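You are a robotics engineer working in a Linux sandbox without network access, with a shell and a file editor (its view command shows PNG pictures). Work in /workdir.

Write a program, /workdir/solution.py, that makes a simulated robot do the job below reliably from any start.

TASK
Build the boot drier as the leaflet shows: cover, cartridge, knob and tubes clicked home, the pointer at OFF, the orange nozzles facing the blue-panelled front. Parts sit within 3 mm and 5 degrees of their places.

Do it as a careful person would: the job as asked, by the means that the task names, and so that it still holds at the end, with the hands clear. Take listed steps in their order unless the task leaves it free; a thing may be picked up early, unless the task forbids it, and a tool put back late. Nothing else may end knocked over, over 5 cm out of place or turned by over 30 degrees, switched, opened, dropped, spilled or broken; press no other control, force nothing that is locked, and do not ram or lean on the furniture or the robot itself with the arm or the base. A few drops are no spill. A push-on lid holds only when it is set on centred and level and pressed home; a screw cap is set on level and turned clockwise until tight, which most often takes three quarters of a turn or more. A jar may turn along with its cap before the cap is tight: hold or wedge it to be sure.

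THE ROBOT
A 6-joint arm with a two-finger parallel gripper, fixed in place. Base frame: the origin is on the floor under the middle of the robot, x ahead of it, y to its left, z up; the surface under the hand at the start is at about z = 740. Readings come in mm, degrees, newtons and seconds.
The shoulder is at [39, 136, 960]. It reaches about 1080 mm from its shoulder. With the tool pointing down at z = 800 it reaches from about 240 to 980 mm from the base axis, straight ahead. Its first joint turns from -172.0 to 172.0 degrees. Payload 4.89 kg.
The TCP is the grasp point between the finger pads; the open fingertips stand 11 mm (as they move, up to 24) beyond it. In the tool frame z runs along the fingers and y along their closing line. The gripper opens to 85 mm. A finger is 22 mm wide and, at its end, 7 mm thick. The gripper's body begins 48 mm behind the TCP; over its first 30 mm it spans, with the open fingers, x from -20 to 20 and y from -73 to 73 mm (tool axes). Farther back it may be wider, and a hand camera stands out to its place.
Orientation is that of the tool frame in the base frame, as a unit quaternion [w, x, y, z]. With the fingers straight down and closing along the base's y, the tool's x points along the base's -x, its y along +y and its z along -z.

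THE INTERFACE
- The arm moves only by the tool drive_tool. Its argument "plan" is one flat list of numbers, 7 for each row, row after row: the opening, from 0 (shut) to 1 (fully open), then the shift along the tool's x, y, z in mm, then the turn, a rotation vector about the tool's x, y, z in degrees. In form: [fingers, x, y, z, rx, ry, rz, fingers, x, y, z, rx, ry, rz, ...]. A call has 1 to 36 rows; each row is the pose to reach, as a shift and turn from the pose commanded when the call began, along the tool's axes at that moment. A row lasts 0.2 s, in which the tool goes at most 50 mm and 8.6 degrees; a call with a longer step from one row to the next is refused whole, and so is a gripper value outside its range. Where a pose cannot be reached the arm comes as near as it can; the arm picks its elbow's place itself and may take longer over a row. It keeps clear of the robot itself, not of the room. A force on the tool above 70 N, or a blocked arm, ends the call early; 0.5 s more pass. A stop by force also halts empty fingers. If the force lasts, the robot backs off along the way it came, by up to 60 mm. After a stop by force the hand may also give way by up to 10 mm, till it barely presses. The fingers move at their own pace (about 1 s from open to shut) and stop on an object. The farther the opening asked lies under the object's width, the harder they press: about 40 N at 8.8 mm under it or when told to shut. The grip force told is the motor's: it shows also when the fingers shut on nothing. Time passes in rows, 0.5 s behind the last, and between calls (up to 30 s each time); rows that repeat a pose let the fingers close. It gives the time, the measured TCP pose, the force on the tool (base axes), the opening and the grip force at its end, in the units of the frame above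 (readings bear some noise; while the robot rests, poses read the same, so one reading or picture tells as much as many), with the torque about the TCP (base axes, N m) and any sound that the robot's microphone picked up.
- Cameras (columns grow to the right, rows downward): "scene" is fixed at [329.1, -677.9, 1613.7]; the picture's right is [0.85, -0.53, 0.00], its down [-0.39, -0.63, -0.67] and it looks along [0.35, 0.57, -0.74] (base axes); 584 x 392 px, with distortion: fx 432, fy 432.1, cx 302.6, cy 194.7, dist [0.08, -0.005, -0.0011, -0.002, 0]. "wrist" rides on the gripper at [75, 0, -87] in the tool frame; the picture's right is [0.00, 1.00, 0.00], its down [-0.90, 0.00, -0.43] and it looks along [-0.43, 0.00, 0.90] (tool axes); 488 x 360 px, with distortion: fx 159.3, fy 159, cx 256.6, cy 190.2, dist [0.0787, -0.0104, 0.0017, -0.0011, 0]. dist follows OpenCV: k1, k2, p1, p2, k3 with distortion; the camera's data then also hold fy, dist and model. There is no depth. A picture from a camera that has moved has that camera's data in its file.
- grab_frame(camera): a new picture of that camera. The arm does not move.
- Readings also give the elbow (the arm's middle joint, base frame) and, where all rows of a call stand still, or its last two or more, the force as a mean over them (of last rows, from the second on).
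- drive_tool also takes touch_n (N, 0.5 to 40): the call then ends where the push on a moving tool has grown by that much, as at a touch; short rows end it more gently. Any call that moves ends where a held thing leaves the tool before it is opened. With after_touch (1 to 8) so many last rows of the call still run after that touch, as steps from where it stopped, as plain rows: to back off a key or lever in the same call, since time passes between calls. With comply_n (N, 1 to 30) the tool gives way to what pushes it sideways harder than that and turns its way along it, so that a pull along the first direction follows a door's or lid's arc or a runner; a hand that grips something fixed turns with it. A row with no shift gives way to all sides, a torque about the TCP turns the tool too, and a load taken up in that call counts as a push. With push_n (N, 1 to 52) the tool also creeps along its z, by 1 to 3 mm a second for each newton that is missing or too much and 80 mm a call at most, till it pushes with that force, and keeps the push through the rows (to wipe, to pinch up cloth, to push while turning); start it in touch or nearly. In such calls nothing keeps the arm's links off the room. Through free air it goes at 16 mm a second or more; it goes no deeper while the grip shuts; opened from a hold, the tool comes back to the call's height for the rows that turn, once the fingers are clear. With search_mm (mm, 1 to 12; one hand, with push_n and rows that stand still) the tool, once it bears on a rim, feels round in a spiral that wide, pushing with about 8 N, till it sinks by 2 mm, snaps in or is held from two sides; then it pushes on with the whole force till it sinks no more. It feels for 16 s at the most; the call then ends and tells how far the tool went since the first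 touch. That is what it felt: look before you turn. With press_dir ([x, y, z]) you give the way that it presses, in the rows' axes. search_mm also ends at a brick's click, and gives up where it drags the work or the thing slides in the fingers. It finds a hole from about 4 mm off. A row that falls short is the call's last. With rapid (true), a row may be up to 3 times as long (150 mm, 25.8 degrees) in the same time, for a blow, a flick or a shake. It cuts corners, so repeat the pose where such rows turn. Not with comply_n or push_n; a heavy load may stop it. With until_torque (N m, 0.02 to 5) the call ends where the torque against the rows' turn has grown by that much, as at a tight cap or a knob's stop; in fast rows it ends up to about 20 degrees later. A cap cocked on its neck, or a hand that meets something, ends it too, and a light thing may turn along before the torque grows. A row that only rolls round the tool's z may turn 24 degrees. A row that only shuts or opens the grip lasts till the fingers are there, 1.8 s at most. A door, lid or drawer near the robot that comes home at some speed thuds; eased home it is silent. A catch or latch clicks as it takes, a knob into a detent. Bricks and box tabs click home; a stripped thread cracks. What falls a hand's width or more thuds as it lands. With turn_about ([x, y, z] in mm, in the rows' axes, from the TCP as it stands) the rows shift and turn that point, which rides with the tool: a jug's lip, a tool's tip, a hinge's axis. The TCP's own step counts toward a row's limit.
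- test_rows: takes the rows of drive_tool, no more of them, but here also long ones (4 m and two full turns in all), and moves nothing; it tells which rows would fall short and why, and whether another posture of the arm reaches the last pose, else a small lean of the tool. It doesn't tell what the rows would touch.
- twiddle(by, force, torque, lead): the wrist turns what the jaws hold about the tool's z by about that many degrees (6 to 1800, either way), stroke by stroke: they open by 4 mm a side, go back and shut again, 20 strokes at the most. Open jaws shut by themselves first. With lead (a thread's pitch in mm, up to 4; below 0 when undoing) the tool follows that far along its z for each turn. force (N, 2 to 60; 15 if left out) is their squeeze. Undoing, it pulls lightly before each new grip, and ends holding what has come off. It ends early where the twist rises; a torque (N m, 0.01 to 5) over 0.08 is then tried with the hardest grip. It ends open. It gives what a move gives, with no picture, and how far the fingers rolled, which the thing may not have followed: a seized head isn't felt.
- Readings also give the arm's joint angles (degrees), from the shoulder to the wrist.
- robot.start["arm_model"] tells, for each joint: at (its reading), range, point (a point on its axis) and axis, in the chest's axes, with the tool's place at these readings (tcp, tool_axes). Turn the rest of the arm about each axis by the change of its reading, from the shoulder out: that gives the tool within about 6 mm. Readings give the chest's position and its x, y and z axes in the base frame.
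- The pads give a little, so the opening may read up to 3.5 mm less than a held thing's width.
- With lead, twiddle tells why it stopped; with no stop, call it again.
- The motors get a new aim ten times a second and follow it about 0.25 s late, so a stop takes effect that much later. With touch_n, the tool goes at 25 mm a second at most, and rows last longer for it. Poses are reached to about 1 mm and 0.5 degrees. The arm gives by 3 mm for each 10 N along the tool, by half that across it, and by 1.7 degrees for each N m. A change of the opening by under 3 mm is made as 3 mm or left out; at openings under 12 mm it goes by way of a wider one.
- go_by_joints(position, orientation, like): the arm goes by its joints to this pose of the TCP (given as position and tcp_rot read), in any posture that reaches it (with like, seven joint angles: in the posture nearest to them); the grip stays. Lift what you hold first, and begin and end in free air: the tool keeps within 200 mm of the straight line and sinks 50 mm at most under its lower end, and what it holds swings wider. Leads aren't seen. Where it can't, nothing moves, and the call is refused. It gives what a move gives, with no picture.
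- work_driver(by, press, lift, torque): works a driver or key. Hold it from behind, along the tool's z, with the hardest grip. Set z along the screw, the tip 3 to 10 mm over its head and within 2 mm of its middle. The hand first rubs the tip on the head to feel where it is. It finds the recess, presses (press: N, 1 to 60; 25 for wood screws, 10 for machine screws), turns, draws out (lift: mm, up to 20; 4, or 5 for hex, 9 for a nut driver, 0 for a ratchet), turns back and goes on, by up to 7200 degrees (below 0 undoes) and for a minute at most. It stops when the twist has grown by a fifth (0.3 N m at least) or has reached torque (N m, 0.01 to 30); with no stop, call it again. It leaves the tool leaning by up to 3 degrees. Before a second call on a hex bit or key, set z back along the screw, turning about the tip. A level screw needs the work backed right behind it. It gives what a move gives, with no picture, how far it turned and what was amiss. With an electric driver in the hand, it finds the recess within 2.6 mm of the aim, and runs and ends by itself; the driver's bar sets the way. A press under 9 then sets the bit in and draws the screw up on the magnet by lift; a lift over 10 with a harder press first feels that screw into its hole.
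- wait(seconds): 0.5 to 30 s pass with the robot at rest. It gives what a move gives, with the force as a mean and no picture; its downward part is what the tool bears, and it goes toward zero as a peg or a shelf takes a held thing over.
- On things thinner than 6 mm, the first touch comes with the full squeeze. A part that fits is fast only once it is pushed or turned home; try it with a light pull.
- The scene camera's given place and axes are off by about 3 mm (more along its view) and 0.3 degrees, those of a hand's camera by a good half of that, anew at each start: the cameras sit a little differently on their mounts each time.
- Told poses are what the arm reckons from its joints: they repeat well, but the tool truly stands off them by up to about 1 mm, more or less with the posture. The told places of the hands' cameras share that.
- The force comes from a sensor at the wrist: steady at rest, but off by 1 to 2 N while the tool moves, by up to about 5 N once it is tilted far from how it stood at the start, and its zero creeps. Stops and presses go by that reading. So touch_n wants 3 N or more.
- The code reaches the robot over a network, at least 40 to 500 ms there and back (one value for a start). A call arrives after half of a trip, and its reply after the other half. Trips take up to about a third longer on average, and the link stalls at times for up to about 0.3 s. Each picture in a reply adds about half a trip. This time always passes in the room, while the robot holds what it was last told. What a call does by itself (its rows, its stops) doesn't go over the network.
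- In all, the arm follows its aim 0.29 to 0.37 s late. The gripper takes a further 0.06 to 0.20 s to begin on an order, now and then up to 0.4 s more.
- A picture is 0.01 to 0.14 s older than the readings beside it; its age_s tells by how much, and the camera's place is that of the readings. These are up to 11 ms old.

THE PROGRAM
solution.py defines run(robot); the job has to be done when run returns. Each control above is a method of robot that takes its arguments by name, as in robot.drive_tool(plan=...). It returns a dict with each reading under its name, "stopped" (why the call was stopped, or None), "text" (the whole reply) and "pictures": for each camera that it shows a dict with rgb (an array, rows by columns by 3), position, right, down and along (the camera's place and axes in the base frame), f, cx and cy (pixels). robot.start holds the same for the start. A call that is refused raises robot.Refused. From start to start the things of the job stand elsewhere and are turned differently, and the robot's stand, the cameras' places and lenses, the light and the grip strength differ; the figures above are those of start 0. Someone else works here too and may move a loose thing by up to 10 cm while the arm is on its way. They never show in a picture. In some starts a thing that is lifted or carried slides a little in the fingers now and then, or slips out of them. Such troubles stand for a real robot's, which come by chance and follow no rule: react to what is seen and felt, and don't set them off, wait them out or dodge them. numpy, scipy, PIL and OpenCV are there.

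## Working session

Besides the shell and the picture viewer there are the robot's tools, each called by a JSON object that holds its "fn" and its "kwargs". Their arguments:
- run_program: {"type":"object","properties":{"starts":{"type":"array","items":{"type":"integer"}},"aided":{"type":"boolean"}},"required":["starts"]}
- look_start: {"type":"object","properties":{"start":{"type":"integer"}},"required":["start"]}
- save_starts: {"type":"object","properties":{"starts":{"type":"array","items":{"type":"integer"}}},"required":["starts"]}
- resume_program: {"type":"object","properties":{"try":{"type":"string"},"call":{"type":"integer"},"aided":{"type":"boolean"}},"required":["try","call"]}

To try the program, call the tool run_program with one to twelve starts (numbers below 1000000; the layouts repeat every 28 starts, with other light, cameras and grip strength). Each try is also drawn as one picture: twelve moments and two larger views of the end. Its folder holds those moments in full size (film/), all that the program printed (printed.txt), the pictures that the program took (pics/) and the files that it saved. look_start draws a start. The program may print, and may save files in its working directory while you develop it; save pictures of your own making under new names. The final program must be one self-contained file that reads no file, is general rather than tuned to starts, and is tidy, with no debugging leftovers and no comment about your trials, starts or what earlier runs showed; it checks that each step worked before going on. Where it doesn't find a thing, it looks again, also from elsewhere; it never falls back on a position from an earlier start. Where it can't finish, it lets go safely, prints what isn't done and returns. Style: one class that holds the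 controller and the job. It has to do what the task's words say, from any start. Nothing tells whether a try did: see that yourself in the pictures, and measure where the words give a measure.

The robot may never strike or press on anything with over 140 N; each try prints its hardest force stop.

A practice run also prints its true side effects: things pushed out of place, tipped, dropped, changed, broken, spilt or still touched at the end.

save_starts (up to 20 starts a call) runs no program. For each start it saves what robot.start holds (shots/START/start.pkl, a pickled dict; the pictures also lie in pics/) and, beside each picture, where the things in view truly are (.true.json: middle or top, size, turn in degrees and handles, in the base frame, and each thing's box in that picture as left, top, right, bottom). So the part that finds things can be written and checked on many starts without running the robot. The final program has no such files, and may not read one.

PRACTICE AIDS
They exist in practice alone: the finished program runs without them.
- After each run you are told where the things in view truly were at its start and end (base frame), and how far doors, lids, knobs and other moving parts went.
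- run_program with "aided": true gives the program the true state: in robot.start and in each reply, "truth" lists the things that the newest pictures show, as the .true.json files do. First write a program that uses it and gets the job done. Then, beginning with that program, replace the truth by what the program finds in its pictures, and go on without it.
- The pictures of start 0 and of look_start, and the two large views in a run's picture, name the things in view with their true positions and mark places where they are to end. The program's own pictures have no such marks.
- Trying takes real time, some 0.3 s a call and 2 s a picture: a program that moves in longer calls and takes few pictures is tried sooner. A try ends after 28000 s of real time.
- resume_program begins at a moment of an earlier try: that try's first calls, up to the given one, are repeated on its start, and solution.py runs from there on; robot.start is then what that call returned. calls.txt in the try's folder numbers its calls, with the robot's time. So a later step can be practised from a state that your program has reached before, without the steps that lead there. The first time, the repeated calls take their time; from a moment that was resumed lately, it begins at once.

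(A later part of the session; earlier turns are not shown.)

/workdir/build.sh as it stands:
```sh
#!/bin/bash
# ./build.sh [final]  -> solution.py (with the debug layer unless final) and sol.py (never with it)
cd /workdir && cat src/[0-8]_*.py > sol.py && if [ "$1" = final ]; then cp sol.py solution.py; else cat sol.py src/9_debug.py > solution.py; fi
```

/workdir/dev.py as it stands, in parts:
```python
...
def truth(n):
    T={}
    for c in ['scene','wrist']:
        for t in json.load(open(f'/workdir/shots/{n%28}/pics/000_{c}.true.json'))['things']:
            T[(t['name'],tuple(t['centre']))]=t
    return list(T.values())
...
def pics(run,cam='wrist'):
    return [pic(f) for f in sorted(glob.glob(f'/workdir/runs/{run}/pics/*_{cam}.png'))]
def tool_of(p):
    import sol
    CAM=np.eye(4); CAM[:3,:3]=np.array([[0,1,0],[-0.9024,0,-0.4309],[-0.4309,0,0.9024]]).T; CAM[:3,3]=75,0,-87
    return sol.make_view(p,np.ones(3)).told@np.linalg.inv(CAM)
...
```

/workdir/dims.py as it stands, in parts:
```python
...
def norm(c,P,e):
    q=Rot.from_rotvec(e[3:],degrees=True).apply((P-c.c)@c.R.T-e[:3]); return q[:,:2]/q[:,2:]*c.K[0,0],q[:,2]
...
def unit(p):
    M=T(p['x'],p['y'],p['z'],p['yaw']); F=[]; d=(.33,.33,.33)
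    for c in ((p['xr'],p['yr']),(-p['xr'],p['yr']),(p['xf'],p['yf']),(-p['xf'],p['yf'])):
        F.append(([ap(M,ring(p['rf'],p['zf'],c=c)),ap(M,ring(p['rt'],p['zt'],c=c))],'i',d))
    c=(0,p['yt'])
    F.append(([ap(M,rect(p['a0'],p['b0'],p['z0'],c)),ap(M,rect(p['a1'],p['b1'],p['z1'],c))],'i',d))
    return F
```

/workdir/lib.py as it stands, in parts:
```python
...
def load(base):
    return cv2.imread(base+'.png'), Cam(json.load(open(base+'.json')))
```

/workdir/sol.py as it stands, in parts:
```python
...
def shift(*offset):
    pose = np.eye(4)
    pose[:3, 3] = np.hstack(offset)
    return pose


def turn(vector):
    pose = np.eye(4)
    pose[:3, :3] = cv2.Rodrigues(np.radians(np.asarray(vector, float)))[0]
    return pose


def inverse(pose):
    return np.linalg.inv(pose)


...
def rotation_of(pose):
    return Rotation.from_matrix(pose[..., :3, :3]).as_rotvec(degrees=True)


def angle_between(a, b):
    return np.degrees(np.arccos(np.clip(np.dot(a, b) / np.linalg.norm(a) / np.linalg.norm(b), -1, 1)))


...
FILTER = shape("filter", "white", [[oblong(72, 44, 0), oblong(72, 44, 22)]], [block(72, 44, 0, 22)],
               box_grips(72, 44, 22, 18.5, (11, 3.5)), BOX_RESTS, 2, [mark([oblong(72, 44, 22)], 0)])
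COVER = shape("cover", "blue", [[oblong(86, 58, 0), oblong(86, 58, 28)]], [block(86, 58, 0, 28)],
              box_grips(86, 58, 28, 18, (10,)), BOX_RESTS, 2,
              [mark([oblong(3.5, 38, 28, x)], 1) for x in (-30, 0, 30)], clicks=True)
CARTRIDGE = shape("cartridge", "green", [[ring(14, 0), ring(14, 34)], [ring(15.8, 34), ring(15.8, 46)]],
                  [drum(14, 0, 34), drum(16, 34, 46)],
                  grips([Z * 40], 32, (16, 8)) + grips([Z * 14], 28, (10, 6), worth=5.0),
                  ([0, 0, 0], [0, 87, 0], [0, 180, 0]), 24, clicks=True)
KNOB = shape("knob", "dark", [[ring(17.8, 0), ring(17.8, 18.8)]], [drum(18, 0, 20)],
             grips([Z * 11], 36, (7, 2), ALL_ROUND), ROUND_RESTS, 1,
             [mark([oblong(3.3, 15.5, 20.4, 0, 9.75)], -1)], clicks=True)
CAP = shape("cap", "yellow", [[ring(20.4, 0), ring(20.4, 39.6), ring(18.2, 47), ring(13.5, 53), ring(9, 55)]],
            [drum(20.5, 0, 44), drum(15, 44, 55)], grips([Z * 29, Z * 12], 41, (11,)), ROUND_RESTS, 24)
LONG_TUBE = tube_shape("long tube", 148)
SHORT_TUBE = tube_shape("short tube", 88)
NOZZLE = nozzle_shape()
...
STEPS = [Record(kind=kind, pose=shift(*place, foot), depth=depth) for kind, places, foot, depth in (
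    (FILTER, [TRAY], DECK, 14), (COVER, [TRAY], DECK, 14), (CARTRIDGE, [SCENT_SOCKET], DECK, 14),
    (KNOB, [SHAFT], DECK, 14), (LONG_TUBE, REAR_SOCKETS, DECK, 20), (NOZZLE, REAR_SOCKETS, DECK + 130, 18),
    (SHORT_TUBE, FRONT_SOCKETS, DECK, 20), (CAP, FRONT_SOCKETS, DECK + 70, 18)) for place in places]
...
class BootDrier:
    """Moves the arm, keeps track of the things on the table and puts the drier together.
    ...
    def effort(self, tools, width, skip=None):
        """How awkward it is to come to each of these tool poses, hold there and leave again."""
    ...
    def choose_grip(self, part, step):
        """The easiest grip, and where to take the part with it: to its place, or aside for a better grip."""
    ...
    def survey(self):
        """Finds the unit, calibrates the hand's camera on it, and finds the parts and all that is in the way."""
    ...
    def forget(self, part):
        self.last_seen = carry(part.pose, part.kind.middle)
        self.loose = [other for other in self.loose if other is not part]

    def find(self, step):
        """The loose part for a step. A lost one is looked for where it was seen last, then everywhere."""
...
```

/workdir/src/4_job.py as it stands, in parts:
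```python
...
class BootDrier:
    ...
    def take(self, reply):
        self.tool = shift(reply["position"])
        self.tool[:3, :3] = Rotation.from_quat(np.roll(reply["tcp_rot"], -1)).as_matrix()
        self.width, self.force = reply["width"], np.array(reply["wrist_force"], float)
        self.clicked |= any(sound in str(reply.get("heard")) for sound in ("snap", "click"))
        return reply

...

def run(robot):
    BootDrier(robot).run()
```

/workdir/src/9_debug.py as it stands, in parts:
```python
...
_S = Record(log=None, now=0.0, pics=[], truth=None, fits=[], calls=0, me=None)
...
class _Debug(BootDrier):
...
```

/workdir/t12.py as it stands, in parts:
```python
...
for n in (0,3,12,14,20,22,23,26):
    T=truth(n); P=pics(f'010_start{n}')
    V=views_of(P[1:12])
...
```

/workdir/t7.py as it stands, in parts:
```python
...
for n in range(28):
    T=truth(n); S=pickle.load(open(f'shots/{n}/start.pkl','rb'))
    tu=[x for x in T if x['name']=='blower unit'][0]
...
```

```bash
cd /workdir; cat > t14.py <<'E'
import pickle,time,sys
from sol import *; from dev import *
K={k.name:k for k in (FILTER,COVER,CARTRIDGE,KNOB,CAP,LONG_TUBE,SHORT_TUBE,NOZZLE)}
def world(n):
    S=pickle.load(open(f'shots/{n}/start.pkl','rb')); b=BootDrier(Record(start=S))
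    for t in truth(n):
        name=NAMES.get(t['name'])
        if name=='unit': b.unit=shift(*t['centre'][:2],740)@turn(Z*t['yaw'])
        elif name:
            k=K[name]; R=turn(Z*t['yaw'])@(turn(Y*87) if t['tilt']>60 else np.eye(4))
            b.loose.append(Record(kind=k,pose=shift(t['centre'])@R@shift(-k.middle),views=[]))
    u=b.unit[:2,3]; b.spots=np.array([[*(u*(1-230/np.linalg.norm(u))),150]])
    return b
if __name__=='__main__':
  for n in map(int,sys.argv[1:]):
    b=world(n); s=''; t0=time.time()
    for step in STEPS:
        p=b.find(step)
        try:
            g,w,target=b.choose_grip(p,step); T=p.pose@g
            ch=b.unit@step.pose@step.kind.symmetries@g; e=b.effort(ch,w,p)
            s+=f" {step.kind.name[:4]}:{angle_between(T[:3,2],-Z):.0f}/{b.effort(T[None],w,p)[0]:.0f}>{angle_between(g[:3,2],-Z):.0f}/{e.min():.0f}{'' if target is step else '*'}"
        except RuntimeError as e: s+=f' {step.kind.name}:FAIL'
        b.forget(p); b.last_seen=None; b.done.append(step)
    print(n,s,f'{time.time()-t0:.0f}s')
E
python t14.py $(seq 0 27)
```

```text
0  filt:0/17>0/10 cove:0/4>0/10 cart:44/23>52/10 knob:0/1>0/1 long:10/1>10/1 long:0/0>0/0 nozz:0/0>0/2 nozz:0/0>0/2 shor:10/1>10/4 shor:20/3>20/3 cap:20/5>20/6 cap:10/2>10/4 9s
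1  filt:0/1>0/10 cove:0/1>0/10 cart:31/13>60/13 knob:0/0>0/1 long:0/0>0/0 long:10/1>10/1 nozz:0/0>0/2 nozz:0/0>0/1 shor:10/2>10/4 shor:20/3>20/3 cap:10/2>10/4 cap:10/2>10/4 9s
2  filt:0/1>0/10 cove:0/1>0/10 cart:0/0>0/1 knob:0/1>0/1 long:0/0>0/0 long:10/2>10/1 nozz:0/4>0/2 nozz:0/0>0/2 shor:20/3>20/3 shor:20/3>20/3 cap:10/1>10/4 cap:10/1>10/4 10s
3  filt:0/1>0/11 cove:0/0>0/10 cart:15/3>90/1022* knob:0/0>0/1 long:0/0>0/0 long:20/3>20/3 nozz:0/0>0/2 nozz:10/1>10/3 shor:20/3>20/3 shor:10/7>10/4 cap:10/1>10/4 cap:30/6>30/9 11s
4  filt:0/0>0/10 cove:0/0>0/10 cart:0/0>0/1 knob:0/1>0/1 long:0/0>0/0 long:0/0>0/0 nozz:0/0>0/2 nozz:0/0>0/2 shor:10/1>10/4 shor:20/3>20/4 cap:10/1>10/5 cap:10/1>10/4 10s
5  filt:0/1>0/10 cove:0/1>0/10 cart:0/0>0/1 knob:0/0>0/1 long:0/0>0/0 long:0/0>0/0 nozz:0/0>0/2 nozz:0/0>0/2 shor:10/1>10/4 shor:20/3>20/4 cap:10/2>10/5 cap:10/1>10/4 11s
6  filt:0/1>0/10 cove:0/1>0/10 cart:0/0>0/1 knob:0/4>0/5 long:0/0>0/0 long:0/0>0/0 nozz:0/0>0/2 nozz:0/0>0/2 shor:20/3>20/3 shor:20/3>20/3 cap:10/2>10/4 cap:10/1>10/4 10s
7  filt:0/0>0/10 cove:0/1>0/10 cart:27/7>60/14 knob:0/1>0/1 long:0/0>0/0 long:0/0>0/0 nozz:0/0>0/2 nozz:0/0>0/2 shor:20/3>20/3 shor:20/3>20/3 cap:10/1>10/4 cap:10/1>10/4 10s
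8  filt:0/1>0/10 cove:0/1>0/10 cart:0/0>0/1 knob:0/0>0/1 long:0/0>0/0 long:0/0>0/0 nozz:0/0>0/2 nozz:0/0>0/2 shor:20/3>20/4 shor:20/3>20/3 cap:30/5>30/8 cap:20/5>20/6 10s
9  filt:0/1>0/10 cove:0/4>0/12 cart:42/10>45/10 knob:0/0>0/1 long:10/2>10/1 long:0/0>0/0 nozz:0/0>0/2 nozz:0/0>0/2 shor:20/3>20/3 shor:20/3>20/3 cap:10/1>10/5 cap:10/1>10/4 10s
10  filt:0/1>0/10 cove:0/1>0/10 cart:0/0>0/1 knob:0/0>0/1 long:0/0>0/0 long:10/1>10/1 nozz:0/0>0/2 nozz:0/0>0/2 shor:20/3>20/3 shor:20/3>20/3 cap:10/3>10/4 cap:10/1>10/5 10s
11  filt:0/1>0/10 cove:0/1>0/10 cart:31/11>60/13 knob:0/0>0/1 long:0/0>0/0 long:0/0>0/0 nozz:0/0>0/2 nozz:0/0>0/2 shor:20/3>20/3 shor:20/3>20/3 cap:20/3>20/6 cap:30/6>30/8 9s
12  filt:0/1>0/10 cove:0/1>0/10 cart:39/17>60/13 knob:0/0>0/1 long:0/1>0/0 long:10/1>10/1 nozz:0/0>0/2 nozz:0/0>0/2 shor:20/3>20/3 shor:20/3>20/3 cap:10/2>10/4 cap:10/1>10/4 9s
13  filt:0/1>0/10 cove:0/1>0/10 cart:0/0>0/1 knob:0/0>0/1 long:0/0>0/0 long:0/0>0/0 nozz:0/0>0/2 nozz:0/0>0/2 shor:20/3>20/3 shor:20/3>20/3 cap:20/5>20/6 cap:10/5>10/4 10s
14  filt:0/2>0/11 cove:0/1>0/10 cart:0/0>0/1 knob:0/0>0/1 long:0/0>0/0 long:0/0>0/0 nozz:0/0>0/2 nozz:0/0>0/2 shor:20/3>20/3 shor:20/3>20/3 cap:20/3>20/6 cap:10/1>10/5 10s
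15  filt:0/1>0/11 cove:0/1>0/10 cart:0/0>0/1 knob:0/0>0/1 long:0/0>0/0 long:0/0>0/0 nozz:0/0>0/1 nozz:0/0>0/2 shor:20/3>20/3 shor:20/3>20/3 cap:10/3>10/4 cap:10/2>10/4 10s
16  filt:0/1>0/10 cove:0/1>0/10 cart:31/31>60/13 knob:0/0>0/2 long:0/0>0/0 long:0/0>0/0 nozz:0/0>0/2 nozz:0/0>0/2 shor:20/3>20/3 shor:20/3>20/3 cap:10/3>10/4 cap:10/1>10/5 11s
17  filt:0/16>0/10 cove:0/1>0/10 cart:0/0>0/1 knob:0/0>0/1 long:0/0>0/0 long:0/0>0/0 nozz:0/0>0/1 nozz:0/0>0/2 shor:20/3>20/3 shor:20/3>20/3 cap:30/6>30/9 cap:10/1>10/4 10s
18  filt:0/1>0/11 cove:0/1>0/10 cart:0/1>0/1 knob:0/0>0/1 long:0/0>0/0 long:0/0>0/0 nozz:0/0>0/1 nozz:0/0>0/1 shor:20/3>20/3 shor:20/3>20/3 cap:30/5>30/9 cap:10/1>10/4 10s
19  filt:0/1>0/10 cove:0/1>0/10 cart:35/8>52/12 knob:0/0>0/1 long:0/0>0/0 long:0/0>0/0 nozz:0/0>0/2 nozz:0/0>0/2 shor:20/3>20/3 shor:20/3>20/3 cap:10/3>10/4 cap:10/1>10/4 9s
20  filt:30/12>30/201* cove:0/1>0/10 cart:3/1>90/1022* knob:0/0>0/1 long:0/0>0/0 long:0/2>0/0 nozz:0/0>0/2 nozz:0/0>0/1 shor:20/3>20/3 shor:20/3>20/3 cap:10/1>10/4 cap:10/2>10/4 17s
21  filt:0/1>0/10 cove:0/1>0/10 cart:3/1>90/1022* knob:0/0>0/1 long:0/0>0/0 long:0/0>0/0 nozz:0/0>0/2 nozz:0/0>0/2 shor:20/3>20/3 shor:20/3>20/3 cap:20/5>20/6 cap:20/4>20/6 11s
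22  filt:0/1>0/10 cove:0/3>0/10 cart:3/2>90/1022* knob:0/0>0/1 long:10/1>10/1 long:0/0>0/0 nozz:0/0>0/2 nozz:0/0>0/2 shor:20/4>20/3 shor:20/3>20/3 cap:10/1>10/4 cap:20/59>20/7 14s
23  filt:0/0>0/10 cove:0/1>0/10 cart:0/2>0/1 knob:0/0>0/1 long:0/0>0/0 long:10/1>10/1 nozz:0/0>0/2 nozz:0/0>0/2 shor:20/3>20/3 shor:20/3>20/3 cap:20/7>20/6 cap:20/3>20/6 10s
24  filt:0/0>0/11 cove:0/1>0/10 cart:27/37>60/13 knob:0/1>0/1 long:0/0>0/0 long:0/0>0/0 nozz:0/0>0/2 nozz:0/0>0/2 shor:20/3>20/3 shor:20/3>20/3 cap:20/5>20/6 cap:10/1>10/4 12s
25  filt:0/0>0/10 cove:0/0>0/10 cart:0/0>0/1 knob:0/0>0/1 long:0/0>0/0 long:0/0>0/0 nozz:0/0>0/2 nozz:0/0>0/2 shor:20/3>20/3 shor:20/3>20/4 cap:20/4>20/7 cap:10/1>10/5 10s
26  filt:0/1>0/10 cove:0/2>0/10 cart:0/0>0/1 knob:0/0>0/1 long:0/0>0/0 long:0/0>0/0 nozz:0/0>0/2 nozz:0/0>0/2 shor:20/3>20/3 shor:20/3>20/3 cap:10/2>10/4 cap:10/1>10/5 11s
27  filt:0/0>0/10 cove:0/0>0/10 cart:0/0>0/1 knob:0/0>0/1 long:0/0>0/0 long:0/0>0/0 nozz:0/0>0/2 nozz:0/0>0/2 shor:20/3>20/4 shor:20/3>20/3 cap:10/2>10/4 cap:10/1>10/5 11s
```

{"fn": "run_program", "kwargs": {"starts": [18,1], "aided": true}}

```text
start 18: the program ran to its end; ended at 0 s after 0 calls; force stops 0; side effects: none; picture: runs/011_start18/film.png
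truly, at the start (base frame, mm): blower unit middle [566.0, -250.0, 783.0], turned -90.0 degrees; orange boot nozzle middle [585.0, 37.0, 788.0], turned -91.0 degrees; orange boot nozzle middle [633.0, -539.0, 788.0], turned -90.0 degrees; yellow glove cap middle [703.0, -264.0, 767.0], turned 103.0 degrees; yellow glove cap middle [380.0, -510.0, 767.0], turned 143.0 degrees; air filter middle [400.0, -234.0, 751.0], turned 140.0 degrees; long tube middle [677.0, 35.0, 822.0], turned -91.0 degrees; long tube middle [725.0, -539.0, 822.0], turned -90.0 degrees; short tube middle [676.0, -39.0, 792.0], turned -91.0 degrees; short tube middle [725.0, -465.0, 792.0], turned -90.0 degrees; blue filter cover middle [478.0, -9.0, 762.0], turned 58.0 degrees; green scent cartridge middle [570.0, -465.0, 771.0], turned -90.0 degrees; timer knob middle [509.0, -484.0, 758.0], turned 166.0 degrees; cover board middle [562.0, 0.0, 752.0], turned -91.0 degrees; blue side brush middle [550.0, 171.0, 773.0], turned -90.0 degrees; side brush board middle [550.0, 215.0, 755.0], turned -90.0 degrees
truly, at the end (base frame, mm): blower unit middle [566.0, -250.0, 783.0], turned -90.0 degrees; orange boot nozzle middle [585.0, 37.0, 788.0], turned -91.0 degrees; orange boot nozzle middle [633.0, -539.0, 788.0], turned -90.0 degrees; yellow glove cap middle [703.0, -264.0, 767.0], turned 103.0 degrees; yellow glove cap middle [380.0, -510.0, 767.0], turned 143.0 degrees; air filter middle [400.0, -234.0, 751.0], turned 140.0 degrees; long tube middle [677.0, 35.0, 822.0], turned -91.0 degrees; long tube middle [725.0, -539.0, 822.0], turned -90.0 degrees; short tube middle [676.0, -39.0, 792.0], turned -91.0 degrees; short tube middle [725.0, -465.0, 792.0], turned -90.0 degrees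; blue filter cover middle [478.0, -9.0, 762.0], turned 58.0 degrees; green scent cartridge middle [570.0, -465.0, 771.0], turned -90.0 degrees; timer knob middle [509.0, -484.0, 758.0], turned 166.0 degrees; cover board middle [562.0, 0.0, 752.0], turned -91.0 degrees; blue side brush middle [550.0, 171.0, 773.0], turned -90.0 degrees; side brush board middle [550.0, 215.0, 755.0], turned -90.0 degrees
Traceback (most recent call last):
  File "solution.py", line 1344, in run
    try: me.run()
         ~~~~~~^^
  File "solution.py", line 1250, in run
    self.survey()
    ~~~~~~~~~~~^^
  File "solution.py", line 1307, in survey
    super().survey()
    ~~~~~~~~~~~~~~^^
  File "solution.py", line 976, in survey
    for bearing in [heading(guess.pose[:3, 3])] * (guess.score > SURE) + [0, -60, 60]:
                   ~~~~~~~~~~~~~~~~~~~~~~~~~~~~~^~~~~~~~~~~~~~~~~~~~~~
TypeError: can't multiply sequence by non-int of type 'numpy.bool'

start 1: the program ran to its end; ended at 0 s after 0 calls; force stops 0; side effects: none; picture: runs/011_start1/film.png
truly, at the start (base frame, mm): blower unit middle [516.0, -500.0, 783.0], turned -134.0 degrees; orange boot nozzle middle [741.0, -326.0, 788.0], turned -135.0 degrees; orange boot nozzle middle [349.0, -758.0, 788.0], turned -135.0 degrees; yellow glove cap middle [376.0, -364.0, 767.0], turned -41.0 degrees; yellow glove cap middle [196.0, -462.0, 767.0], turned 72.0 degrees; air filter middle [296.0, -812.0, 751.0], turned 111.0 degrees; long tube middle [806.0, -391.0, 822.0], turned -135.0 degrees; long tube middle [414.0, -823.0, 822.0], turned -135.0 degrees; short tube middle [753.0, -444.0, 792.0], turned -135.0 degrees; short tube middle [467.0, -771.0, 792.0], turned -135.0 degrees; blue filter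 cover middle [628.0, -265.0, 762.0], turned -135.0 degrees; green scent cartridge middle [354.0, -676.0, 763.0], turned 33.0 degrees; timer knob middle [307.0, -612.0, 758.0], turned -135.0 degrees
truly, at the end (base frame, mm): blower unit middle [516.0, -500.0, 783.0], turned -134.0 degrees; orange boot nozzle middle [741.0, -326.0, 788.0], turned -135.0 degrees; orange boot nozzle middle [349.0, -758.0, 788.0], turned -135.0 degrees; yellow glove cap middle [376.0, -364.0, 767.0], turned -41.0 degrees; yellow glove cap middle [196.0, -462.0, 767.0], turned 72.0 degrees; air filter middle [296.0, -812.0, 751.0], turned 111.0 degrees; long tube middle [806.0, -391.0, 822.0], turned -135.0 degrees; long tube middle [414.0, -823.0, 822.0], turned -135.0 degrees; short tube middle [753.0, -444.0, 792.0], turned -135.0 degrees; short tube middle [467.0, -771.0, 792.0], turned -135.0 degrees; blue filter cover middle [628.0, -265.0, 762.0], turned -135.0 degrees; green scent cartridge middle [354.0, -676.0, 763.0], turned 33.0 degrees; timer knob middle [307.0, -612.0, 758.0], turned -135.0 degrees
Traceback (most recent call last):
  File "solution.py", line 1344, in run
    try: me.run()
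         ~~~~~~^^
  File "solution.py", line 1250, in run
    self.survey()
    ~~~~~~~~~~~^^
  File "solution.py", line 1307, in survey
    super().survey()
    ~~~~~~~~~~~~~~^^
  File "solution.py", line 976, in survey
    for bearing in [heading(guess.pose[:3, 3])] * (guess.score > SURE) + [0, -60, 60]:
                   ~~~~~~~~~~~~~~~~~~~~~~~~~~~~~^~~~~~~~~~~~~~~~~~~~~~
TypeError: can't multiply sequence by non-int of type 'numpy.bool'
```

```bash
cd /workdir; sed -i 's/\[heading(guess.pose\[:3, 3\])\] \* (guess.score > SURE) + \[0, -60, 60\]/[heading(guess.pose[:3, 3]) if guess.score > SURE else 0, -45, 45]/' src/4_job.py; ./build.sh; python -m pyflakes solution.py 2>&1 | head; cat > t15.py <<'E'
# replay the survey on stored pictures, with a robot that goes where it is told
import pickle,sys,time
from sol import *; from dev import *
import sol
n=int(sys.argv[1]); S=pickle.load(open(f'shots/{n}/start.pkl','rb')); P=pics(f'010_start{n}')[1:]
class R:
    Refused=KeyError; start=S
    def __init__(s): s.T=BootDrier(s).tool; s.w=85; s.n=0
    def rep(s,**k): return dict(position=s.T[:3,3],tcp_rot=np.roll(Rotation.from_matrix(s.T[:3,:3]).as_quat(),1),width=s.w,wrist_force=[0,0,0],stopped=None,**k)
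    def drive_tool(s,plan,**k):
        r=np.reshape(plan,(-1,7)); prev=np.eye(4)
        for x in r:
            t=shift(x[1:4])@turn(x[4:]); d=inverse(prev)@t; prev=t
            assert np.linalg.norm(d[:3,3])<50 and np.linalg.norm(rotation_of(d))<8.6,x
        s.T=s.T@t; s.w=x[0]*85; print('drive',len(r),np.round(s.T[:3,3]),k); return s.rep()
    def grab_frame(s,camera):
        p=P[s.n]; s.n+=1; s.T=tool_of(p); return s.rep(pictures={'wrist':p})
b=BootDrier(R()); t=time.time(); b.survey(); print(time.time()-t,[(p.kind.name,np.round(p.pose[:3,3])) for p in b.loose],b.fixtures[0],len(b.spots))
print([t for t in truth(n) if 'leaf' in t['name']])
E
python t15.py 14 | tail -32
```

```text
python3.13: No module named pyflakes
drive 3 [ 526.  125. 1150.] {}
drive 5 [ 480.   12. 1150.] {}
drive 6 [ 449. -168. 1150.] {}
drive 6 [ 354. -325. 1150.] {}
drive 6 [ 206. -433. 1150.] {}
drive 8 [ 310. -650. 1150.] {}
drive 3 [ 310. -650. 1120.] {'touch_n': 10.0}
drive 8 [ 531. -487. 1120.] {}
drive 8 [ 674. -253. 1120.] {}
drive 8 [ 720.   18. 1120.] {}
drive 14 [ 435. -284. 1120.] {}
drive 10 [ 435. -284.  946.] {'touch_n': 10.0}
drive 15 [ 459. -294.  946.] {}
drive 15 [ 401. -303.  941.] {}
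drive 2 [ 401. -303.  936.] {'touch_n': 10.0}
17.47343635559082 [('long tube', array([ 655., -599.,  747.])), ('long tube', array([655.,  20., 748.])), ('short tube', array([ 658., -526.,  748.])), ('short tube', array([654., -55., 748.])), ('nozzle', array([577.,  20., 748.])), ('nozzle', array([ 580., -598.,  746.])), ('cap', array([ 690., -168.,  739.])), ('cap', array([ 800., -550.,  738.])), ('cover', array([452.,   4., 747.])), ('cartridge', array([ 503., -522.,  745.])), ('knob', array([ 433., -517.,  746.])), ('filter', array([ 625., -688.,  739.]))] namespace(pose=array([[ 8.65497845e-01,  3.48994967e-02,  4.99695414e-01,
         8.44606718e+02],
       [-3.02238507e-02,  9.99390827e-01, -1.74497484e-02,
        -2.96392416e+02],
       [-5.00000000e-01,  0.00000000e+00,  8.66025404e-01,
         8.65733448e+02],
       [ 0.00000000e+00,  0.00000000e+00,  0.00000000e+00,
         1.00000000e+00]]), half=array([ 15.        , 215.63654248, 152.5       ])) 1298
[]
```

{"fn": "run_program", "kwargs": {"starts": [18,1], "aided": true}}

```text
start 18: the program ran to its end; ended at 5 s after 3 calls; force stops 0; side effects: none; picture: runs/012_start18/film.png
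truly, at the start (base frame, mm): blower unit middle [566.0, -250.0, 783.0], turned -90.0 degrees; orange boot nozzle middle [585.0, 37.0, 788.0], turned -91.0 degrees; orange boot nozzle middle [633.0, -539.0, 788.0], turned -90.0 degrees; yellow glove cap middle [703.0, -264.0, 767.0], turned 103.0 degrees; yellow glove cap middle [380.0, -510.0, 767.0], turned 143.0 degrees; air filter middle [400.0, -234.0, 751.0], turned 140.0 degrees; long tube middle [677.0, 35.0, 822.0], turned -91.0 degrees; long tube middle [725.0, -539.0, 822.0], turned -90.0 degrees; short tube middle [676.0, -39.0, 792.0], turned -91.0 degrees; short tube middle [725.0, -465.0, 792.0], turned -90.0 degrees; blue filter cover middle [478.0, -9.0, 762.0], turned 58.0 degrees; green scent cartridge middle [570.0, -465.0, 771.0], turned -90.0 degrees; timer knob middle [509.0, -484.0, 758.0], turned 166.0 degrees; cover board middle [562.0, 0.0, 752.0], turned -91.0 degrees; blue side brush middle [550.0, 171.0, 773.0], turned -90.0 degrees; side brush board middle [550.0, 215.0, 755.0], turned -90.0 degrees
truly, at the end (base frame, mm): blower unit middle [566.0, -250.0, 783.0], turned -90.0 degrees; orange boot nozzle middle [585.0, 37.0, 788.0], turned -91.0 degrees; orange boot nozzle middle [633.0, -539.0, 788.0], turned -90.0 degrees; yellow glove cap middle [703.0, -264.0, 767.0], turned 103.0 degrees; yellow glove cap middle [380.0, -510.0, 767.0], turned 143.0 degrees; air filter middle [400.0, -234.0, 751.0], turned 140.0 degrees; long tube middle [677.0, 35.0, 822.0], turned -91.0 degrees; long tube middle [725.0, -539.0, 822.0], turned -90.0 degrees; short tube middle [676.0, -39.0, 792.0], turned -91.0 degrees; short tube middle [725.0, -465.0, 792.0], turned -90.0 degrees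; blue filter cover middle [478.0, -9.0, 762.0], turned 58.0 degrees; green scent cartridge middle [570.0, -465.0, 771.0], turned -90.0 degrees; timer knob middle [509.0, -484.0, 758.0], turned 166.0 degrees; blue side brush middle [550.0, 171.0, 773.0], turned -90.0 degrees; blue side brush middle [550.0, 259.0, 773.0], turned -90.0 degrees; cover board middle [562.0, 0.0, 752.0], turned -91.0 degrees
                       ^^^^^^^^^^^^^^^^^^^^^^^^^^^^^^^^^^^^^^^^^
  File "solution.py", line 958, in look_from
    views.append(self.look())
                 ~~~~~~~~~^^
  File "solution.py", line 1302, in look
    v = super().look(); v.index = len(_S.pics) + 1
  File "solution.py", line 949, in look
    picture = self.take(self.robot.grab_frame(camera="wrist"))["pictures"]["wrist"]
              ~~~~~~~~~^^^^^^^^^^^^^^^^^^^^^^^^^^^^^^^^^^^^^^^
  File "solution.py", line 1296, in take
    _S.now = reply['time']; _S.calls += reply is not s.robot.start
             ~~~~~^^^^^^^^
KeyError: 'time'

start 1: the program ran to its end; ended at 4 s after 3 calls; force stops 0; side effects: none; picture: runs/012_start1/film.png
truly, at the start (base frame, mm): blower unit middle [516.0, -500.0, 783.0], turned -134.0 degrees; orange boot nozzle middle [741.0, -326.0, 788.0], turned -135.0 degrees; orange boot nozzle middle [349.0, -758.0, 788.0], turned -135.0 degrees; yellow glove cap middle [376.0, -364.0, 767.0], turned -41.0 degrees; yellow glove cap middle [196.0, -462.0, 767.0], turned 72.0 degrees; air filter middle [296.0, -812.0, 751.0], turned 111.0 degrees; long tube middle [806.0, -391.0, 822.0], turned -135.0 degrees; long tube middle [414.0, -823.0, 822.0], turned -135.0 degrees; short tube middle [753.0, -444.0, 792.0], turned -135.0 degrees; short tube middle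 [467.0, -771.0, 792.0], turned -135.0 degrees; blue filter cover middle [628.0, -265.0, 762.0], turned -135.0 degrees; green scent cartridge middle [354.0, -676.0, 763.0], turned 33.0 degrees; timer knob middle [307.0, -612.0, 758.0], turned -135.0 degrees
truly, at the end (base frame, mm): blower unit middle [516.0, -500.0, 783.0], turned -134.0 degrees; orange boot nozzle middle [741.0, -326.0, 788.0], turned -135.0 degrees; orange boot nozzle middle [349.0, -758.0, 788.0], turned -135.0 degrees; yellow glove cap middle [376.0, -364.0, 767.0], turned -41.0 degrees; yellow glove cap middle [196.0, -462.0, 767.0], turned 72.0 degrees; long tube middle [806.0, -391.0, 822.0], turned -135.0 degrees; long tube middle [414.0, -823.0, 822.0], turned -135.0 degrees; short tube middle [753.0, -444.0, 792.0], turned -135.0 degrees; short tube middle [467.0, -771.0, 792.0], turned -135.0 degrees; blue filter cover middle [628.0, -265.0, 762.0], turned -135.0 degrees; green scent cartridge middle [354.0, -676.0, 763.0], turned 33.0 degrees; timer knob middle [307.0, -612.0, 758.0], turned -135.0 degrees
                       ^^^^^^^^^^^^^^^^^^^^^^^^^^^^^^^^^^^^^^^^^
  File "solution.py", line 958, in look_from
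    views.append(self.look())
                 ~~~~~~~~~^^
  File "solution.py", line 1302, in look
    v = super().look(); v.index = len(_S.pics) + 1
  File "solution.py", line 949, in look
    picture = self.take(self.robot.grab_frame(camera="wrist"))["pictures"]["wrist"]
              ~~~~~~~~~^^^^^^^^^^^^^^^^^^^^^^^^^^^^^^^^^^^^^^^
  File "solution.py", line 1296, in take
    _S.now = reply['time']; _S.calls += reply is not s.robot.start
             ~~~~~^^^^^^^^
KeyError: 'time'
```

```bash
cd /workdir; python - <<'E'
import pickle
L=pickle.load(open('runs/010_start14/log.pkl','rb')); print({k:(str(v)[:300]) for k,v in L[0].items()})
E
```

```text
{'stopped': 'None', 'text': 'taken', 'taken': '', 'truth': "[{'name': 'blower unit', 'centre': [453.0, -277.0, 783.0], 'size': [300.0, 187.0, 86.0], 'yaw': -17.0, 'tilt': 0, 'foot_top_z': [740.0, 826.0]}, {'name': 'orange boot nozzle', 'centre': [563.0, 21.0, 788.0], 'size': [41.0, 76.0, 80.0], 'yaw': -91.0, 'tilt': 0, 'foot_top_z': [748.0, 828.0]}, {'name':"}
```

```bash
cd /workdir; python - <<'E'
s=open('src/4_job.py').read()
s=s.replace('self.take(self.robot.grab_frame(camera="wrist"))["pictures"]["wrist"]','self.robot.grab_frame(camera="wrist")["pictures"]["wrist"]')
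open('src/4_job.py','w').write(s)
s=open('src/9_debug.py').read()
s=s.replace("""def run(robot):
    me = _Debug(robot)""","""class _Robot:
    def __init__(s, r): s.r = r
    def __getattr__(s, k): return getattr(s.r, k)
    def grab_frame(s, **k):
        o = s.r.grab_frame(**k); _S.calls += 1
        if o.get('truth'): _S.truth = o['truth']
        return o
def run(robot):
    me = _Debug(_Robot(robot))""")
open('src/9_debug.py','w').write(s)
E
./build.sh
```

```text
(no output)
```

{"fn": "run_program", "kwargs": {"starts": [18], "aided": true}}

```text
start 18: the program ran to its end; ended at 1142 s after 461 calls; force stops 0; side effects: none; picture: runs/013_start18/film.png
truly, at the start (base frame, mm): blower unit middle [566.0, -250.0, 783.0], turned -90.0 degrees; orange boot nozzle middle [585.0, 37.0, 788.0], turned -91.0 degrees; orange boot nozzle middle [633.0, -539.0, 788.0], turned -90.0 degrees; yellow glove cap middle [703.0, -264.0, 767.0], turned 103.0 degrees; yellow glove cap middle [380.0, -510.0, 767.0], turned 143.0 degrees; air filter middle [400.0, -234.0, 751.0], turned 140.0 degrees; long tube middle [677.0, 35.0, 822.0], turned -91.0 degrees; long tube middle [725.0, -539.0, 822.0], turned -90.0 degrees; short tube middle [676.0, -39.0, 792.0], turned -91.0 degrees; short tube middle [725.0, -465.0, 792.0], turned -90.0 degrees; blue filter cover middle [478.0, -9.0, 762.0], turned 58.0 degrees; green scent cartridge middle [570.0, -465.0, 771.0], turned -90.0 degrees; timer knob middle [509.0, -484.0, 758.0], turned 166.0 degrees; cover board middle [562.0, 0.0, 752.0], turned -91.0 degrees; blue side brush middle [550.0, 171.0, 773.0], turned -90.0 degrees; side brush board middle [550.0, 215.0, 755.0], turned -90.0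 degrees
truly, at the end (base frame, mm): blower unit middle [557.0, -195.0, 787.0], turned -105.0 degrees; orange boot nozzle middle [587.0, 41.0, 788.0], turned -91.0 degrees; orange boot nozzle middle [633.0, -539.0, 788.0], turned -90.0 degrees; yellow glove cap middle [703.0, -264.0, 767.0], turned 103.0 degrees; yellow glove cap middle [380.0, -510.0, 767.0], turned 143.0 degrees; air filter middle [601.0, -207.0, 820.0], turned 75.0 degrees; long tube middle [680.0, 39.0, 822.0], turned -91.0 degrees; long tube middle [725.0, -539.0, 822.0], turned -90.0 degrees; short tube middle [678.0, -35.0, 792.0], turned -91.0 degrees; short tube middle [725.0, -465.0, 792.0], turned -90.0 degrees; blue filter cover middle [600.0, -207.0, 824.0], turned 75.0 degrees; green scent cartridge middle [524.0, -151.0, 841.0], turned 11.0 degrees; timer knob middle [509.0, -484.0, 758.0], turned 166.0 degrees; cover board middle [564.0, 4.0, 752.0], turned -91.0 degrees
filter: the filter slipped out of the fingers
filter: there is no room to take the filter
filter: the fingers did not close on the filter
filter: no filter is to be seen
filter: no filter is to be seen
filter: the fingers did not close on the filter
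filter: there is no room to take the filter
cartridge: the blower unit was not where it had been
cartridge: the fingers did not close on the cartridge
cartridge: the blower unit was not where it had been
cartridge: the cartridge did not find its seat
cartridge: the cartridge is not where it was
cartridge: the blower unit was not where it had been
cartridge: the blower unit was not where it had been
Stopping: the cartridge could not be fitted
Not done: cartridge, knob, long tube, long tube, nozzle, nozzle, short tube, short tube, cap, cap
```

```bash
cd /workdir; cut -c1-210 runs/013_start18/log.txt | head -120
```

```text
  55.0 c26 stock [('long tube', [679.0, 35.0, 822.0], 0), ('long tube', [726.0, -539.0, 823.0], 0), ('short tube', [677.0, -40.0, 794.0], 0), ('short tube', [726.0, -467.0, 791.0], 0), ('nozzle', [634.0, -540.0
  55.0 c26 survey mount [0.8, 0.0, -0.3] [0.0, -0.12, 0.09] table 740.3 unit [566.5, -250.4] -90 fixtures 8 spots 1450
  55.0 c26 STEP 0 filter
  55.0 c26 plan filter tcp [0.0, -0.0, 37.7] w44 lean 0 effort 1 joints [-53.0, 16.0, 138.0, 0.0, 0.0, 13.0] direct 0.6s
  86.6 c30   inspect p12 filter [0.87, 0.87, 0.81, 0.81, 0.9] moved [0.6, -0.3, -0.5] err [1.7, -0.8, -1.0] yaw -0.1 tilt 0.0/0
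 103.0 c36    heard thud
 103.0 c36    stopped stopped in row 8: the held thing left the tool; the commanded pose is now the measured one
 104.9 c37 TROUBLE the filter slipped out of the fingers
 104.9 c37 STEP 0 filter
 114.5 c43 stock [('filter', [803.0, -119.0, 771.0], 57)]
 114.5 c43 TROUBLE there is no room to take the filter
 114.5 c43 STEP 0 filter
 132.5 c49 stock []
 168.8 c68 stock [('filter', [777.0, 283.0, 761.0], 30)]
 168.8 c68 plan filter tcp [0.0, 8.9, 27.4] w72 lean 26 effort 64 joints [5.0, 46.0, 91.0, -18.0, 19.0, 3.0] STOPOVER 3.7s
 193.7 c71   inspect p27 filter [0.25, 0.5, 0.28, 0.44, 0.55] moved [-4.6, -0.3, 6.9] err [214.4, 538.7, -61.7] yaw -2.0 tilt 27.2/157
 193.7 c71 plan filter tcp [0.0, 7.8, 28.4] w72 lean 16 effort 15 joints [8.0, 45.0, 86.0, -12.0, 9.0, -1.0] STOPOVER 3.7s
 200.0 c73   inspect p28 filter [0.24, 0.48, 0.25, 0.4, 0.48] moved [-0.4, 0.2, 0.3] err [214.0, 538.9, -61.4] yaw -3.8 tilt 26.9/157
 214.9 c78 TROUBLE the fingers did not close on the filter
 214.9 c78 STEP 0 filter
 225.7 c85 stock []
 259.7 c103 stock []
 259.7 c103 TROUBLE no filter is to be seen
 259.7 c103 STEP 0 filter
 294.7 c120 stock []
 294.7 c120 TROUBLE no filter is to be seen
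 294.7 c120 STEP 0 filter
 331.1 c137 stock [('filter', [775.0, 282.0, 764.0], 27)]
 331.1 c137 plan filter tcp [0.0, 8.9, 27.4] w72 lean 20 effort 19 joints [10.0, 46.0, 90.0, -19.0, 5.0, -8.0] STOPOVER 3.8s
 355.9 c140   inspect p56 filter [0.22, 0.47, 0.23, 0.42, 0.48] moved [-2.8, 1.6, 4.9] err [214.2, 539.5, -61.6] yaw -9.9 tilt 25.6/157
 370.8 c145 TROUBLE the fingers did not close on the filter
 370.8 c145 STEP 0 filter
 381.8 c152 stock [('filter', [786.0, 301.0, 757.0], 80)]
 381.8 c152 TROUBLE there is no room to take the filter
 381.8 c152 STEP 0 filter
 396.6 c158 stock []
 431.4 c176 stock [('filter', [559.0, -256.0, 830.0], 23)]
 431.4 c176 plan filter tcp [0.0, -0.0, 37.7] w44 lean 23 effort 5 joints [-52.0, 19.0, 117.0, 1.0, 23.0, -29.0] direct 1.0s
 452.8 c179   inspect p71 filter [0.42, 0.82, 0.49, 0.76, 0.87] moved [0.2, 0.4, 0.2] err [1.6, 0.3, 0.1] yaw -0.4 tilt 23.1/157
 470.8 c187   held p72 [0.72, 0.71, 0.37, 0.49, 0.4, 0.41] w 44.0 change [0.2, 1.1, 1.7] [0.4, -2.7, -0.1] err [1.2, -1.2, -0.9] yaw -0.1 tilt 2.7/177
 470.8 c187   unit p72 [0.88] moved [-0.2, -0.4, -0.5] 0.03 err [0.3, -0.6, -0.2] yaw 0.0 tilt 0.0/0
 473.0 c189   held p73 [0.86, 0.87, 0.41, 0.5, 0.54, 0.42] w 44.0 change [-0.2, -0.1, -0.1] [0.6, 0.2, -0.0] err [1.1, -1.0, -0.6] yaw -0.0 tilt 0.4/179
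 473.0 c189   unit p73 [0.89] moved [-0.1, -0.0, 0.2] -0.03 err [0.2, -0.6, -0.0] yaw 0.0 tilt 0.0/0
 480.7 c192   lower aside 0.4 above 18.9 tilt 0.4 twist 0.1 lean 3 -> aside 0.6 above -0.9 tilt 0.5 twist 0.1 lean 3 [0.4, 0.1, 1.9]
 485.2 c195   unit p74 [0.83] moved [0.1, 0.4, -0.2] 0.09 err [0.3, -0.2, -0.2] yaw 0.1 tilt 0.0/0
 485.2 c195   inspect p74 filter [0.93, 0.93, 0.77, 0.85, 0.93] moved [-0.2, 0.8, -0.1] err [1.0, -0.4, -1.0] yaw -0.6 tilt 0.0/180
 485.2 c195   check True {'aside': 0.4, 'above': -0.8, 'tilt': 0.0, 'twist': 0.7} 
 485.2 c195 STEP 1 cover
 485.2 c195 plan cover tcp [0.0, -0.0, 28.0] w58 lean 0 effort 4 joints [-20.0, 16.0, 137.0, -0.0, -0.0, -102.0] direct 0.4s
 497.9 c199   inspect p75 cover [0.81, 0.82, 0.82, 0.82, 0.89] moved [0.2, -0.1, -2.4] err [1.2, -1.1, -1.2] yaw 0.2 tilt 0.0/0
 521.7 c207   held p76 [0.68, 0.33, 0.42, 0.67, 0.37, 0.28] w 58.0 change [-0.9, 0.7, 0.0] [-0.1, 0.4, -0.1] err [0.7, -2.0, -1.0] yaw 0.2 tilt 0.4/0
 521.7 c207   unit p76 [0.87] moved [-0.1, -0.3, -0.1] -0.0 err [0.3, -0.6, -0.3] yaw 0.1 tilt 0.0/0
 527.7 c209   lower aside 0.2 above 19.7 tilt 0.3 twist 0.3 lean 1 -> aside 0.5 above 1.2 tilt 0.3 twist 0.3 lean 1 [-0.8, -0.1, 2.5]
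 530.0 c210    heard snap
 531.6 c211   push 28 ['comply_n'] aside 0.7 above -0.4 tilt 0.4 twist 0.1 lean 0 [-1.4, -3.1, 9.7] w 58.0
 536.4 c214   unit p77 [0.91] moved [0.1, -0.0, -0.0] -0.05 err [0.4, -0.6, -0.3] yaw 0.1 tilt 0.0/0
 536.4 c214   inspect p77 cover [0.91, 0.91, 0.95, 0.95, 0.91] moved [0.4, 0.1, -0.6] err [1.4, -1.0, -1.4] yaw -0.2 tilt 0.0/0
 536.4 c214   check True {'aside': 0.5, 'above': -1.1, 'tilt': 0.0, 'twist': 0.2} clicked
 536.4 c214 STEP 2 cartridge
 536.4 c214 plan cartridge tcp [0.0, 0.0, 48.2] w32 lean 5 effort 1 joints [-53.0, 39.0, 93.0, -5.0, -3.0, -52.0] direct 2.6s
 549.5 c218   inspect p78 cartridge [0.58, 0.64, 0.4, 0.53, 0.62] moved [0.2, 0.2, -1.1] err [1.2, -1.4, -4.3] yaw 87.1 tilt 0.0/0
 571.5 c226   held p79 [0.72, 0.71, 0.23, 0.7, 0.23, 0.46] w 31.6 change [-1.0, 0.5, 0.4] [-0.2, -1.2, 0.0] err [1.4, -2.6, -4.8] yaw 87.3 tilt 1.2/0
 571.5 c226   unit p79 [0.88] moved [-0.2, -0.2, -0.1] -0.17 err [0.2, -0.8, -0.4] yaw -0.1 tilt 0.0/0
 577.2 c228   lower aside 0.5 above 19.8 tilt 0.4 twist 0.0 lean 1 -> aside 1.0 above 7.8 tilt 0.4 twist 0.0 lean 1 [0.4, -0.4, 1.7]
 582.9 c229    stopped stopped in row 6: it sank and bears again, or is held from two sides; the commanded pose i
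 584.4 c230   push 10 ['search_mm'] aside 2.0 above 1.4 tilt 0.5 twist 0.0 lean 2 [1.1, 0.8, 0.2] w 31.6
 588.4 c232   push 28 ['comply_n'] aside 2.2 above -0.3 tilt 0.5 twist 0.0 lean 1 [0.9, -1.7, 2.9] w 31.6
 592.9 c235   unit p80 [0.73] moved [-0.4, 0.5, 0.0] -0.16 err [-0.2, -0.3, -0.3] yaw -0.3 tilt 0.0/0
 592.9 c235   inspect p80 cartridge [0.68, 0.74, 0.55, 0.59, 0.68] moved [1.3, -0.4, -0.1] err [1.6, -3.2, -4.7] yaw 84.2 tilt 0.0/2
 592.9 c235   check True {'aside': 3.5, 'above': -0.5, 'tilt': 0.0, 'twist': 0.0} 
 600.3 c238   lower z 889.4 -> z 882.0 [0.8, 0.5, 1.6]
 602.7 c239    heard snap
 604.2 c240   push 50 ['comply_n'] z 875.9 [1.2, -1.3, 10.3] w 0.0
 609.2 c243   unit p81 [0.75] moved [-0.1, -0.4, 0.0] 0.03 err [-0.3, -0.7, -0.3] yaw -0.2 tilt 0.0/0
 609.2 c243   inspect p81 cartridge [0.47, 0.75, 0.37, 0.63, 0.75] moved [-2.1, -0.4, -4.1] err [0.5, -3.6, -4.8] yaw 84.5 tilt 7.4/0
 609.2 c243   check False {'aside': 4.2, 'above': -4.5, 'tilt': 7.4, 'twist': 0.0} clicked
 609.2 c243 STEP 2 cartridge
 609.2 c243 plan cartridge tcp [0.0, 0.0, 48.2] w32 lean 7 effort 4 joints [-37.0, 16.0, 121.0, -3.0, -7.0, -56.0] direct 2.2s
 614.0 c245   inspect p82 cartridge [0.52, 0.71, 0.36, 0.59, 0.7] moved [0.3, -0.9, -1.5] err [0.9, -4.5, -6.3] yaw 81.2 tilt 7.0/0
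 631.2 c253   held p83 [0.47, 0.46, 0.28, 0.29, 0.15, 0.21] w 32.0 change [0.2, 0.2, 0.6] [-0.0, -0.8, 0.0] err [0.4, -5.1, -6.0] yaw 78.8 tilt 1.2/12
 634.6 c254    heard pop
 656.0 c265   unit p83 [0.2] moved [-3.6, 25.6, 0.6] -7.77 err [1.1, -1.2, -1.7] yaw -0.0 tilt 0.0/1
 656.0 c265 TROUBLE the blower unit was not where it had been
 656.0 c265 STEP 2 cartridge
 664.2 c268   held p87 [0.6, 0.29, 0.6, 0.33, 0.21, 0.31] w 32.0 change [1.8, -0.4, -4.6] [1.0, 5.7, -0.1] err [0.9, -0.4, -1.7] yaw 79.3 tilt 5.9/13
 664.2 c268   unit p87 [0.73] moved [0.2, -0.1, 1.0] 0.31 err [1.3, -1.2, -0.7] yaw 0.3 tilt 0.0/1
 666.8 c270   held p88 [0.48, 0.36, 0.47, 0.48, 0.19, 0.28] w 32.0 change [0.3, 0.0, 0.3] [0.6, 0.4, -0.2] err [1.3, -0.8, -0.9] yaw 80.1 tilt 0.4/7
 666.8 c270   unit p88 [0.75] moved [-0.2, 0.1, 0.1] -0.09 err [1.2, -1.1, -0.5] yaw 0.2 tilt 0.0/1
 675.1 c274   lower aside 0.6 above 19.1 tilt 0.5 twist 0.0 lean 5 -> aside 0.4 above 10.5 tilt 0.5 twist 0.0 lean 5 [1.3, -0.6, 0.5]
 694.6 c276   push 10 ['search_mm'] aside 5.8 above 9.1 tilt 0.4 twist 0.0 lean 5 [-1.4, -2.0, 0.2] w 31.6
 698.5 c278   push 28 ['comply_n'] aside 8.7 above 7.8 tilt 0.1 twist 0.0 lean 5 [2.1, -4.4, 5.8] w 31.2
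 703.3 c281   unit p89 [0.78] moved [-0.4, 0.6, -0.0] -0.2 err [0.7, -0.6, -0.5] yaw 0.0 tilt 0.0/1
 703.3 c281   inspect p89 cartridge [0.37, 0.7, 0.45, 0.76, 0.76] moved [-3.1, 3.3, 3.8] err [0.1, 1.0, 4.1] yaw -111.9 tilt 167.6/25
 703.3 c281   check False {'aside': 7.3, 'above': 29.5, 'tilt': 167.6, 'twist': 0.0} 
 703.3 c281 STEP 2 cartridge
 703.3 c281 plan cartridge tcp [-8.0, 13.9, 4.7] w28 lean 48 effort 9 joints [-21.0, 25.0, 138.0, -35.0, -34.0, -40.0] STOPOVER 5.2s
 717.5 c285   inspect p90 cartridge [0.45, 0.58, 0.39, 0.56, 0.49] moved [2.0, -3.5, -2.7] err [2.2, -2.5, 1.4] yaw -114.7 tilt 164.8/25
 731.1 c290 TROUBLE the fingers did not close on the cartridge
 731.1 c290 STEP 2 cartridge
 743.2 c297 stock [('cartridge', [525.0, -189.0, 835.0], 23)]
 743.2 c297 plan cartridge tcp [-0.0, 0.0, 48.2] w32 lean 23 effort 4 joints [-43.0, 21.0, 106.0, 20.0, 10.0, -25.0] direct 2.4s
 754.2 c300   inspect p94 cartridge [0.24, 0.73, 0.29, 0.62, 0.82] moved [-0.1, 0.1, -0.1] err [0.8, 0.1, -2.9] yaw 23.0 tilt 23.5/25
 771.8 c308   held p95 [0.67, 0.67, 0.66, 0.58, 0.18, 0.46] w 31.6 change [0.5, 0.3, 0.9] [-0.1, -0.3, 0.0] err [1.3, -2.2, -3.4] yaw 24.7 tilt 0.6/2
 771.8 c308   unit p95 [0.74] moved [-0.2, 0.2, 1.0] 0.11 err [1.1, -0.7, -0.7] yaw -0.1 tilt 0.0/1
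 780.0 c312   lower aside 0.6 above 18.2 tilt 0.2 twist 0.0 lean 1 -> aside 1.2 above 8.1 tilt 0.5 twist 0.0 lean 0 [2.7, -1.6, 1.5]
 788.6 c313    stopped stopped in row 6: it sank and bears again, or is held from two sides; the commanded pose i
 790.2 c314   push 10 ['search_mm'] aside 1.4 above 4.5 tilt 1.0 twist 0.0 lean 1 [-0.8, 0.1, -0.2] w 31.6
 794.0 c316   push 28 ['comply_n'] aside 2.4 above 1.9 tilt 1.0 twist 0.0 lean 1 [0.4, -3.0, 4.5] w 31.6
 799.0 c319   unit p96 [0.77] moved [-0.2, 0.4, 0.2] -0.14 err [0.9, -1.3, -0.5] yaw -0.2 tilt 0.0/1
 799.0 c319   inspect p96 cartridge [0.66, 0.72, 0.47, 0.62, 0.67] moved [0.5, -0.2, -1.8] err [2.6, -2.7, -5.6] yaw 24.2 tilt 0.0/4
 799.0 c319   check True {'aside': 3.2, 'above': -0.1, 'tilt': 0.0, 'twist': 0.0} 
 807.1 c322   lower z 890.4 -> z 883.5 [1.0, 0.0, 1.8]
 809.5 c323    heard snap
 811.0 c324   push 50 ['comply_n'] z 878.2 [1.9, -1.3, 9.5] w 0.0
 815.9 c327   unit p97 [0.75] moved [0.4, 0.1, 0.0] -0.01 err [0.3, -1.2, -0.4] yaw -0.2 tilt 0.0/1
 815.9 c327   inspect p97 cartridge [0.52, 0.75, 0.39, 0.6, 0.75] moved [-2.4, -1.4, -3.4] err [1.3, -4.1, -4.0] yaw 25.4 tilt 9.2/1
 815.9 c327   check False {'aside': 5.4, 'above': -3.5, 'tilt': 9.2, 'twist': 0.0} clicked
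 815.9 c327 STEP 2 cartridge
 815.9 c327 plan cartridge tcp [0.0, 0.0, 48.2] w32 lean 9 effort 4 joints [-33.0, 14.0, 123.0, -4.0, -8.0, -63.0] direct 2.3s
 821.5 c329   inspect p98 cartridge [0.49, 0.76, 0.36, 0.57, 0.77] moved [-0.2, -0.3, -0.2] err [1.1, -4.3, -4.2] yaw 27.1 tilt 9.5/1
```

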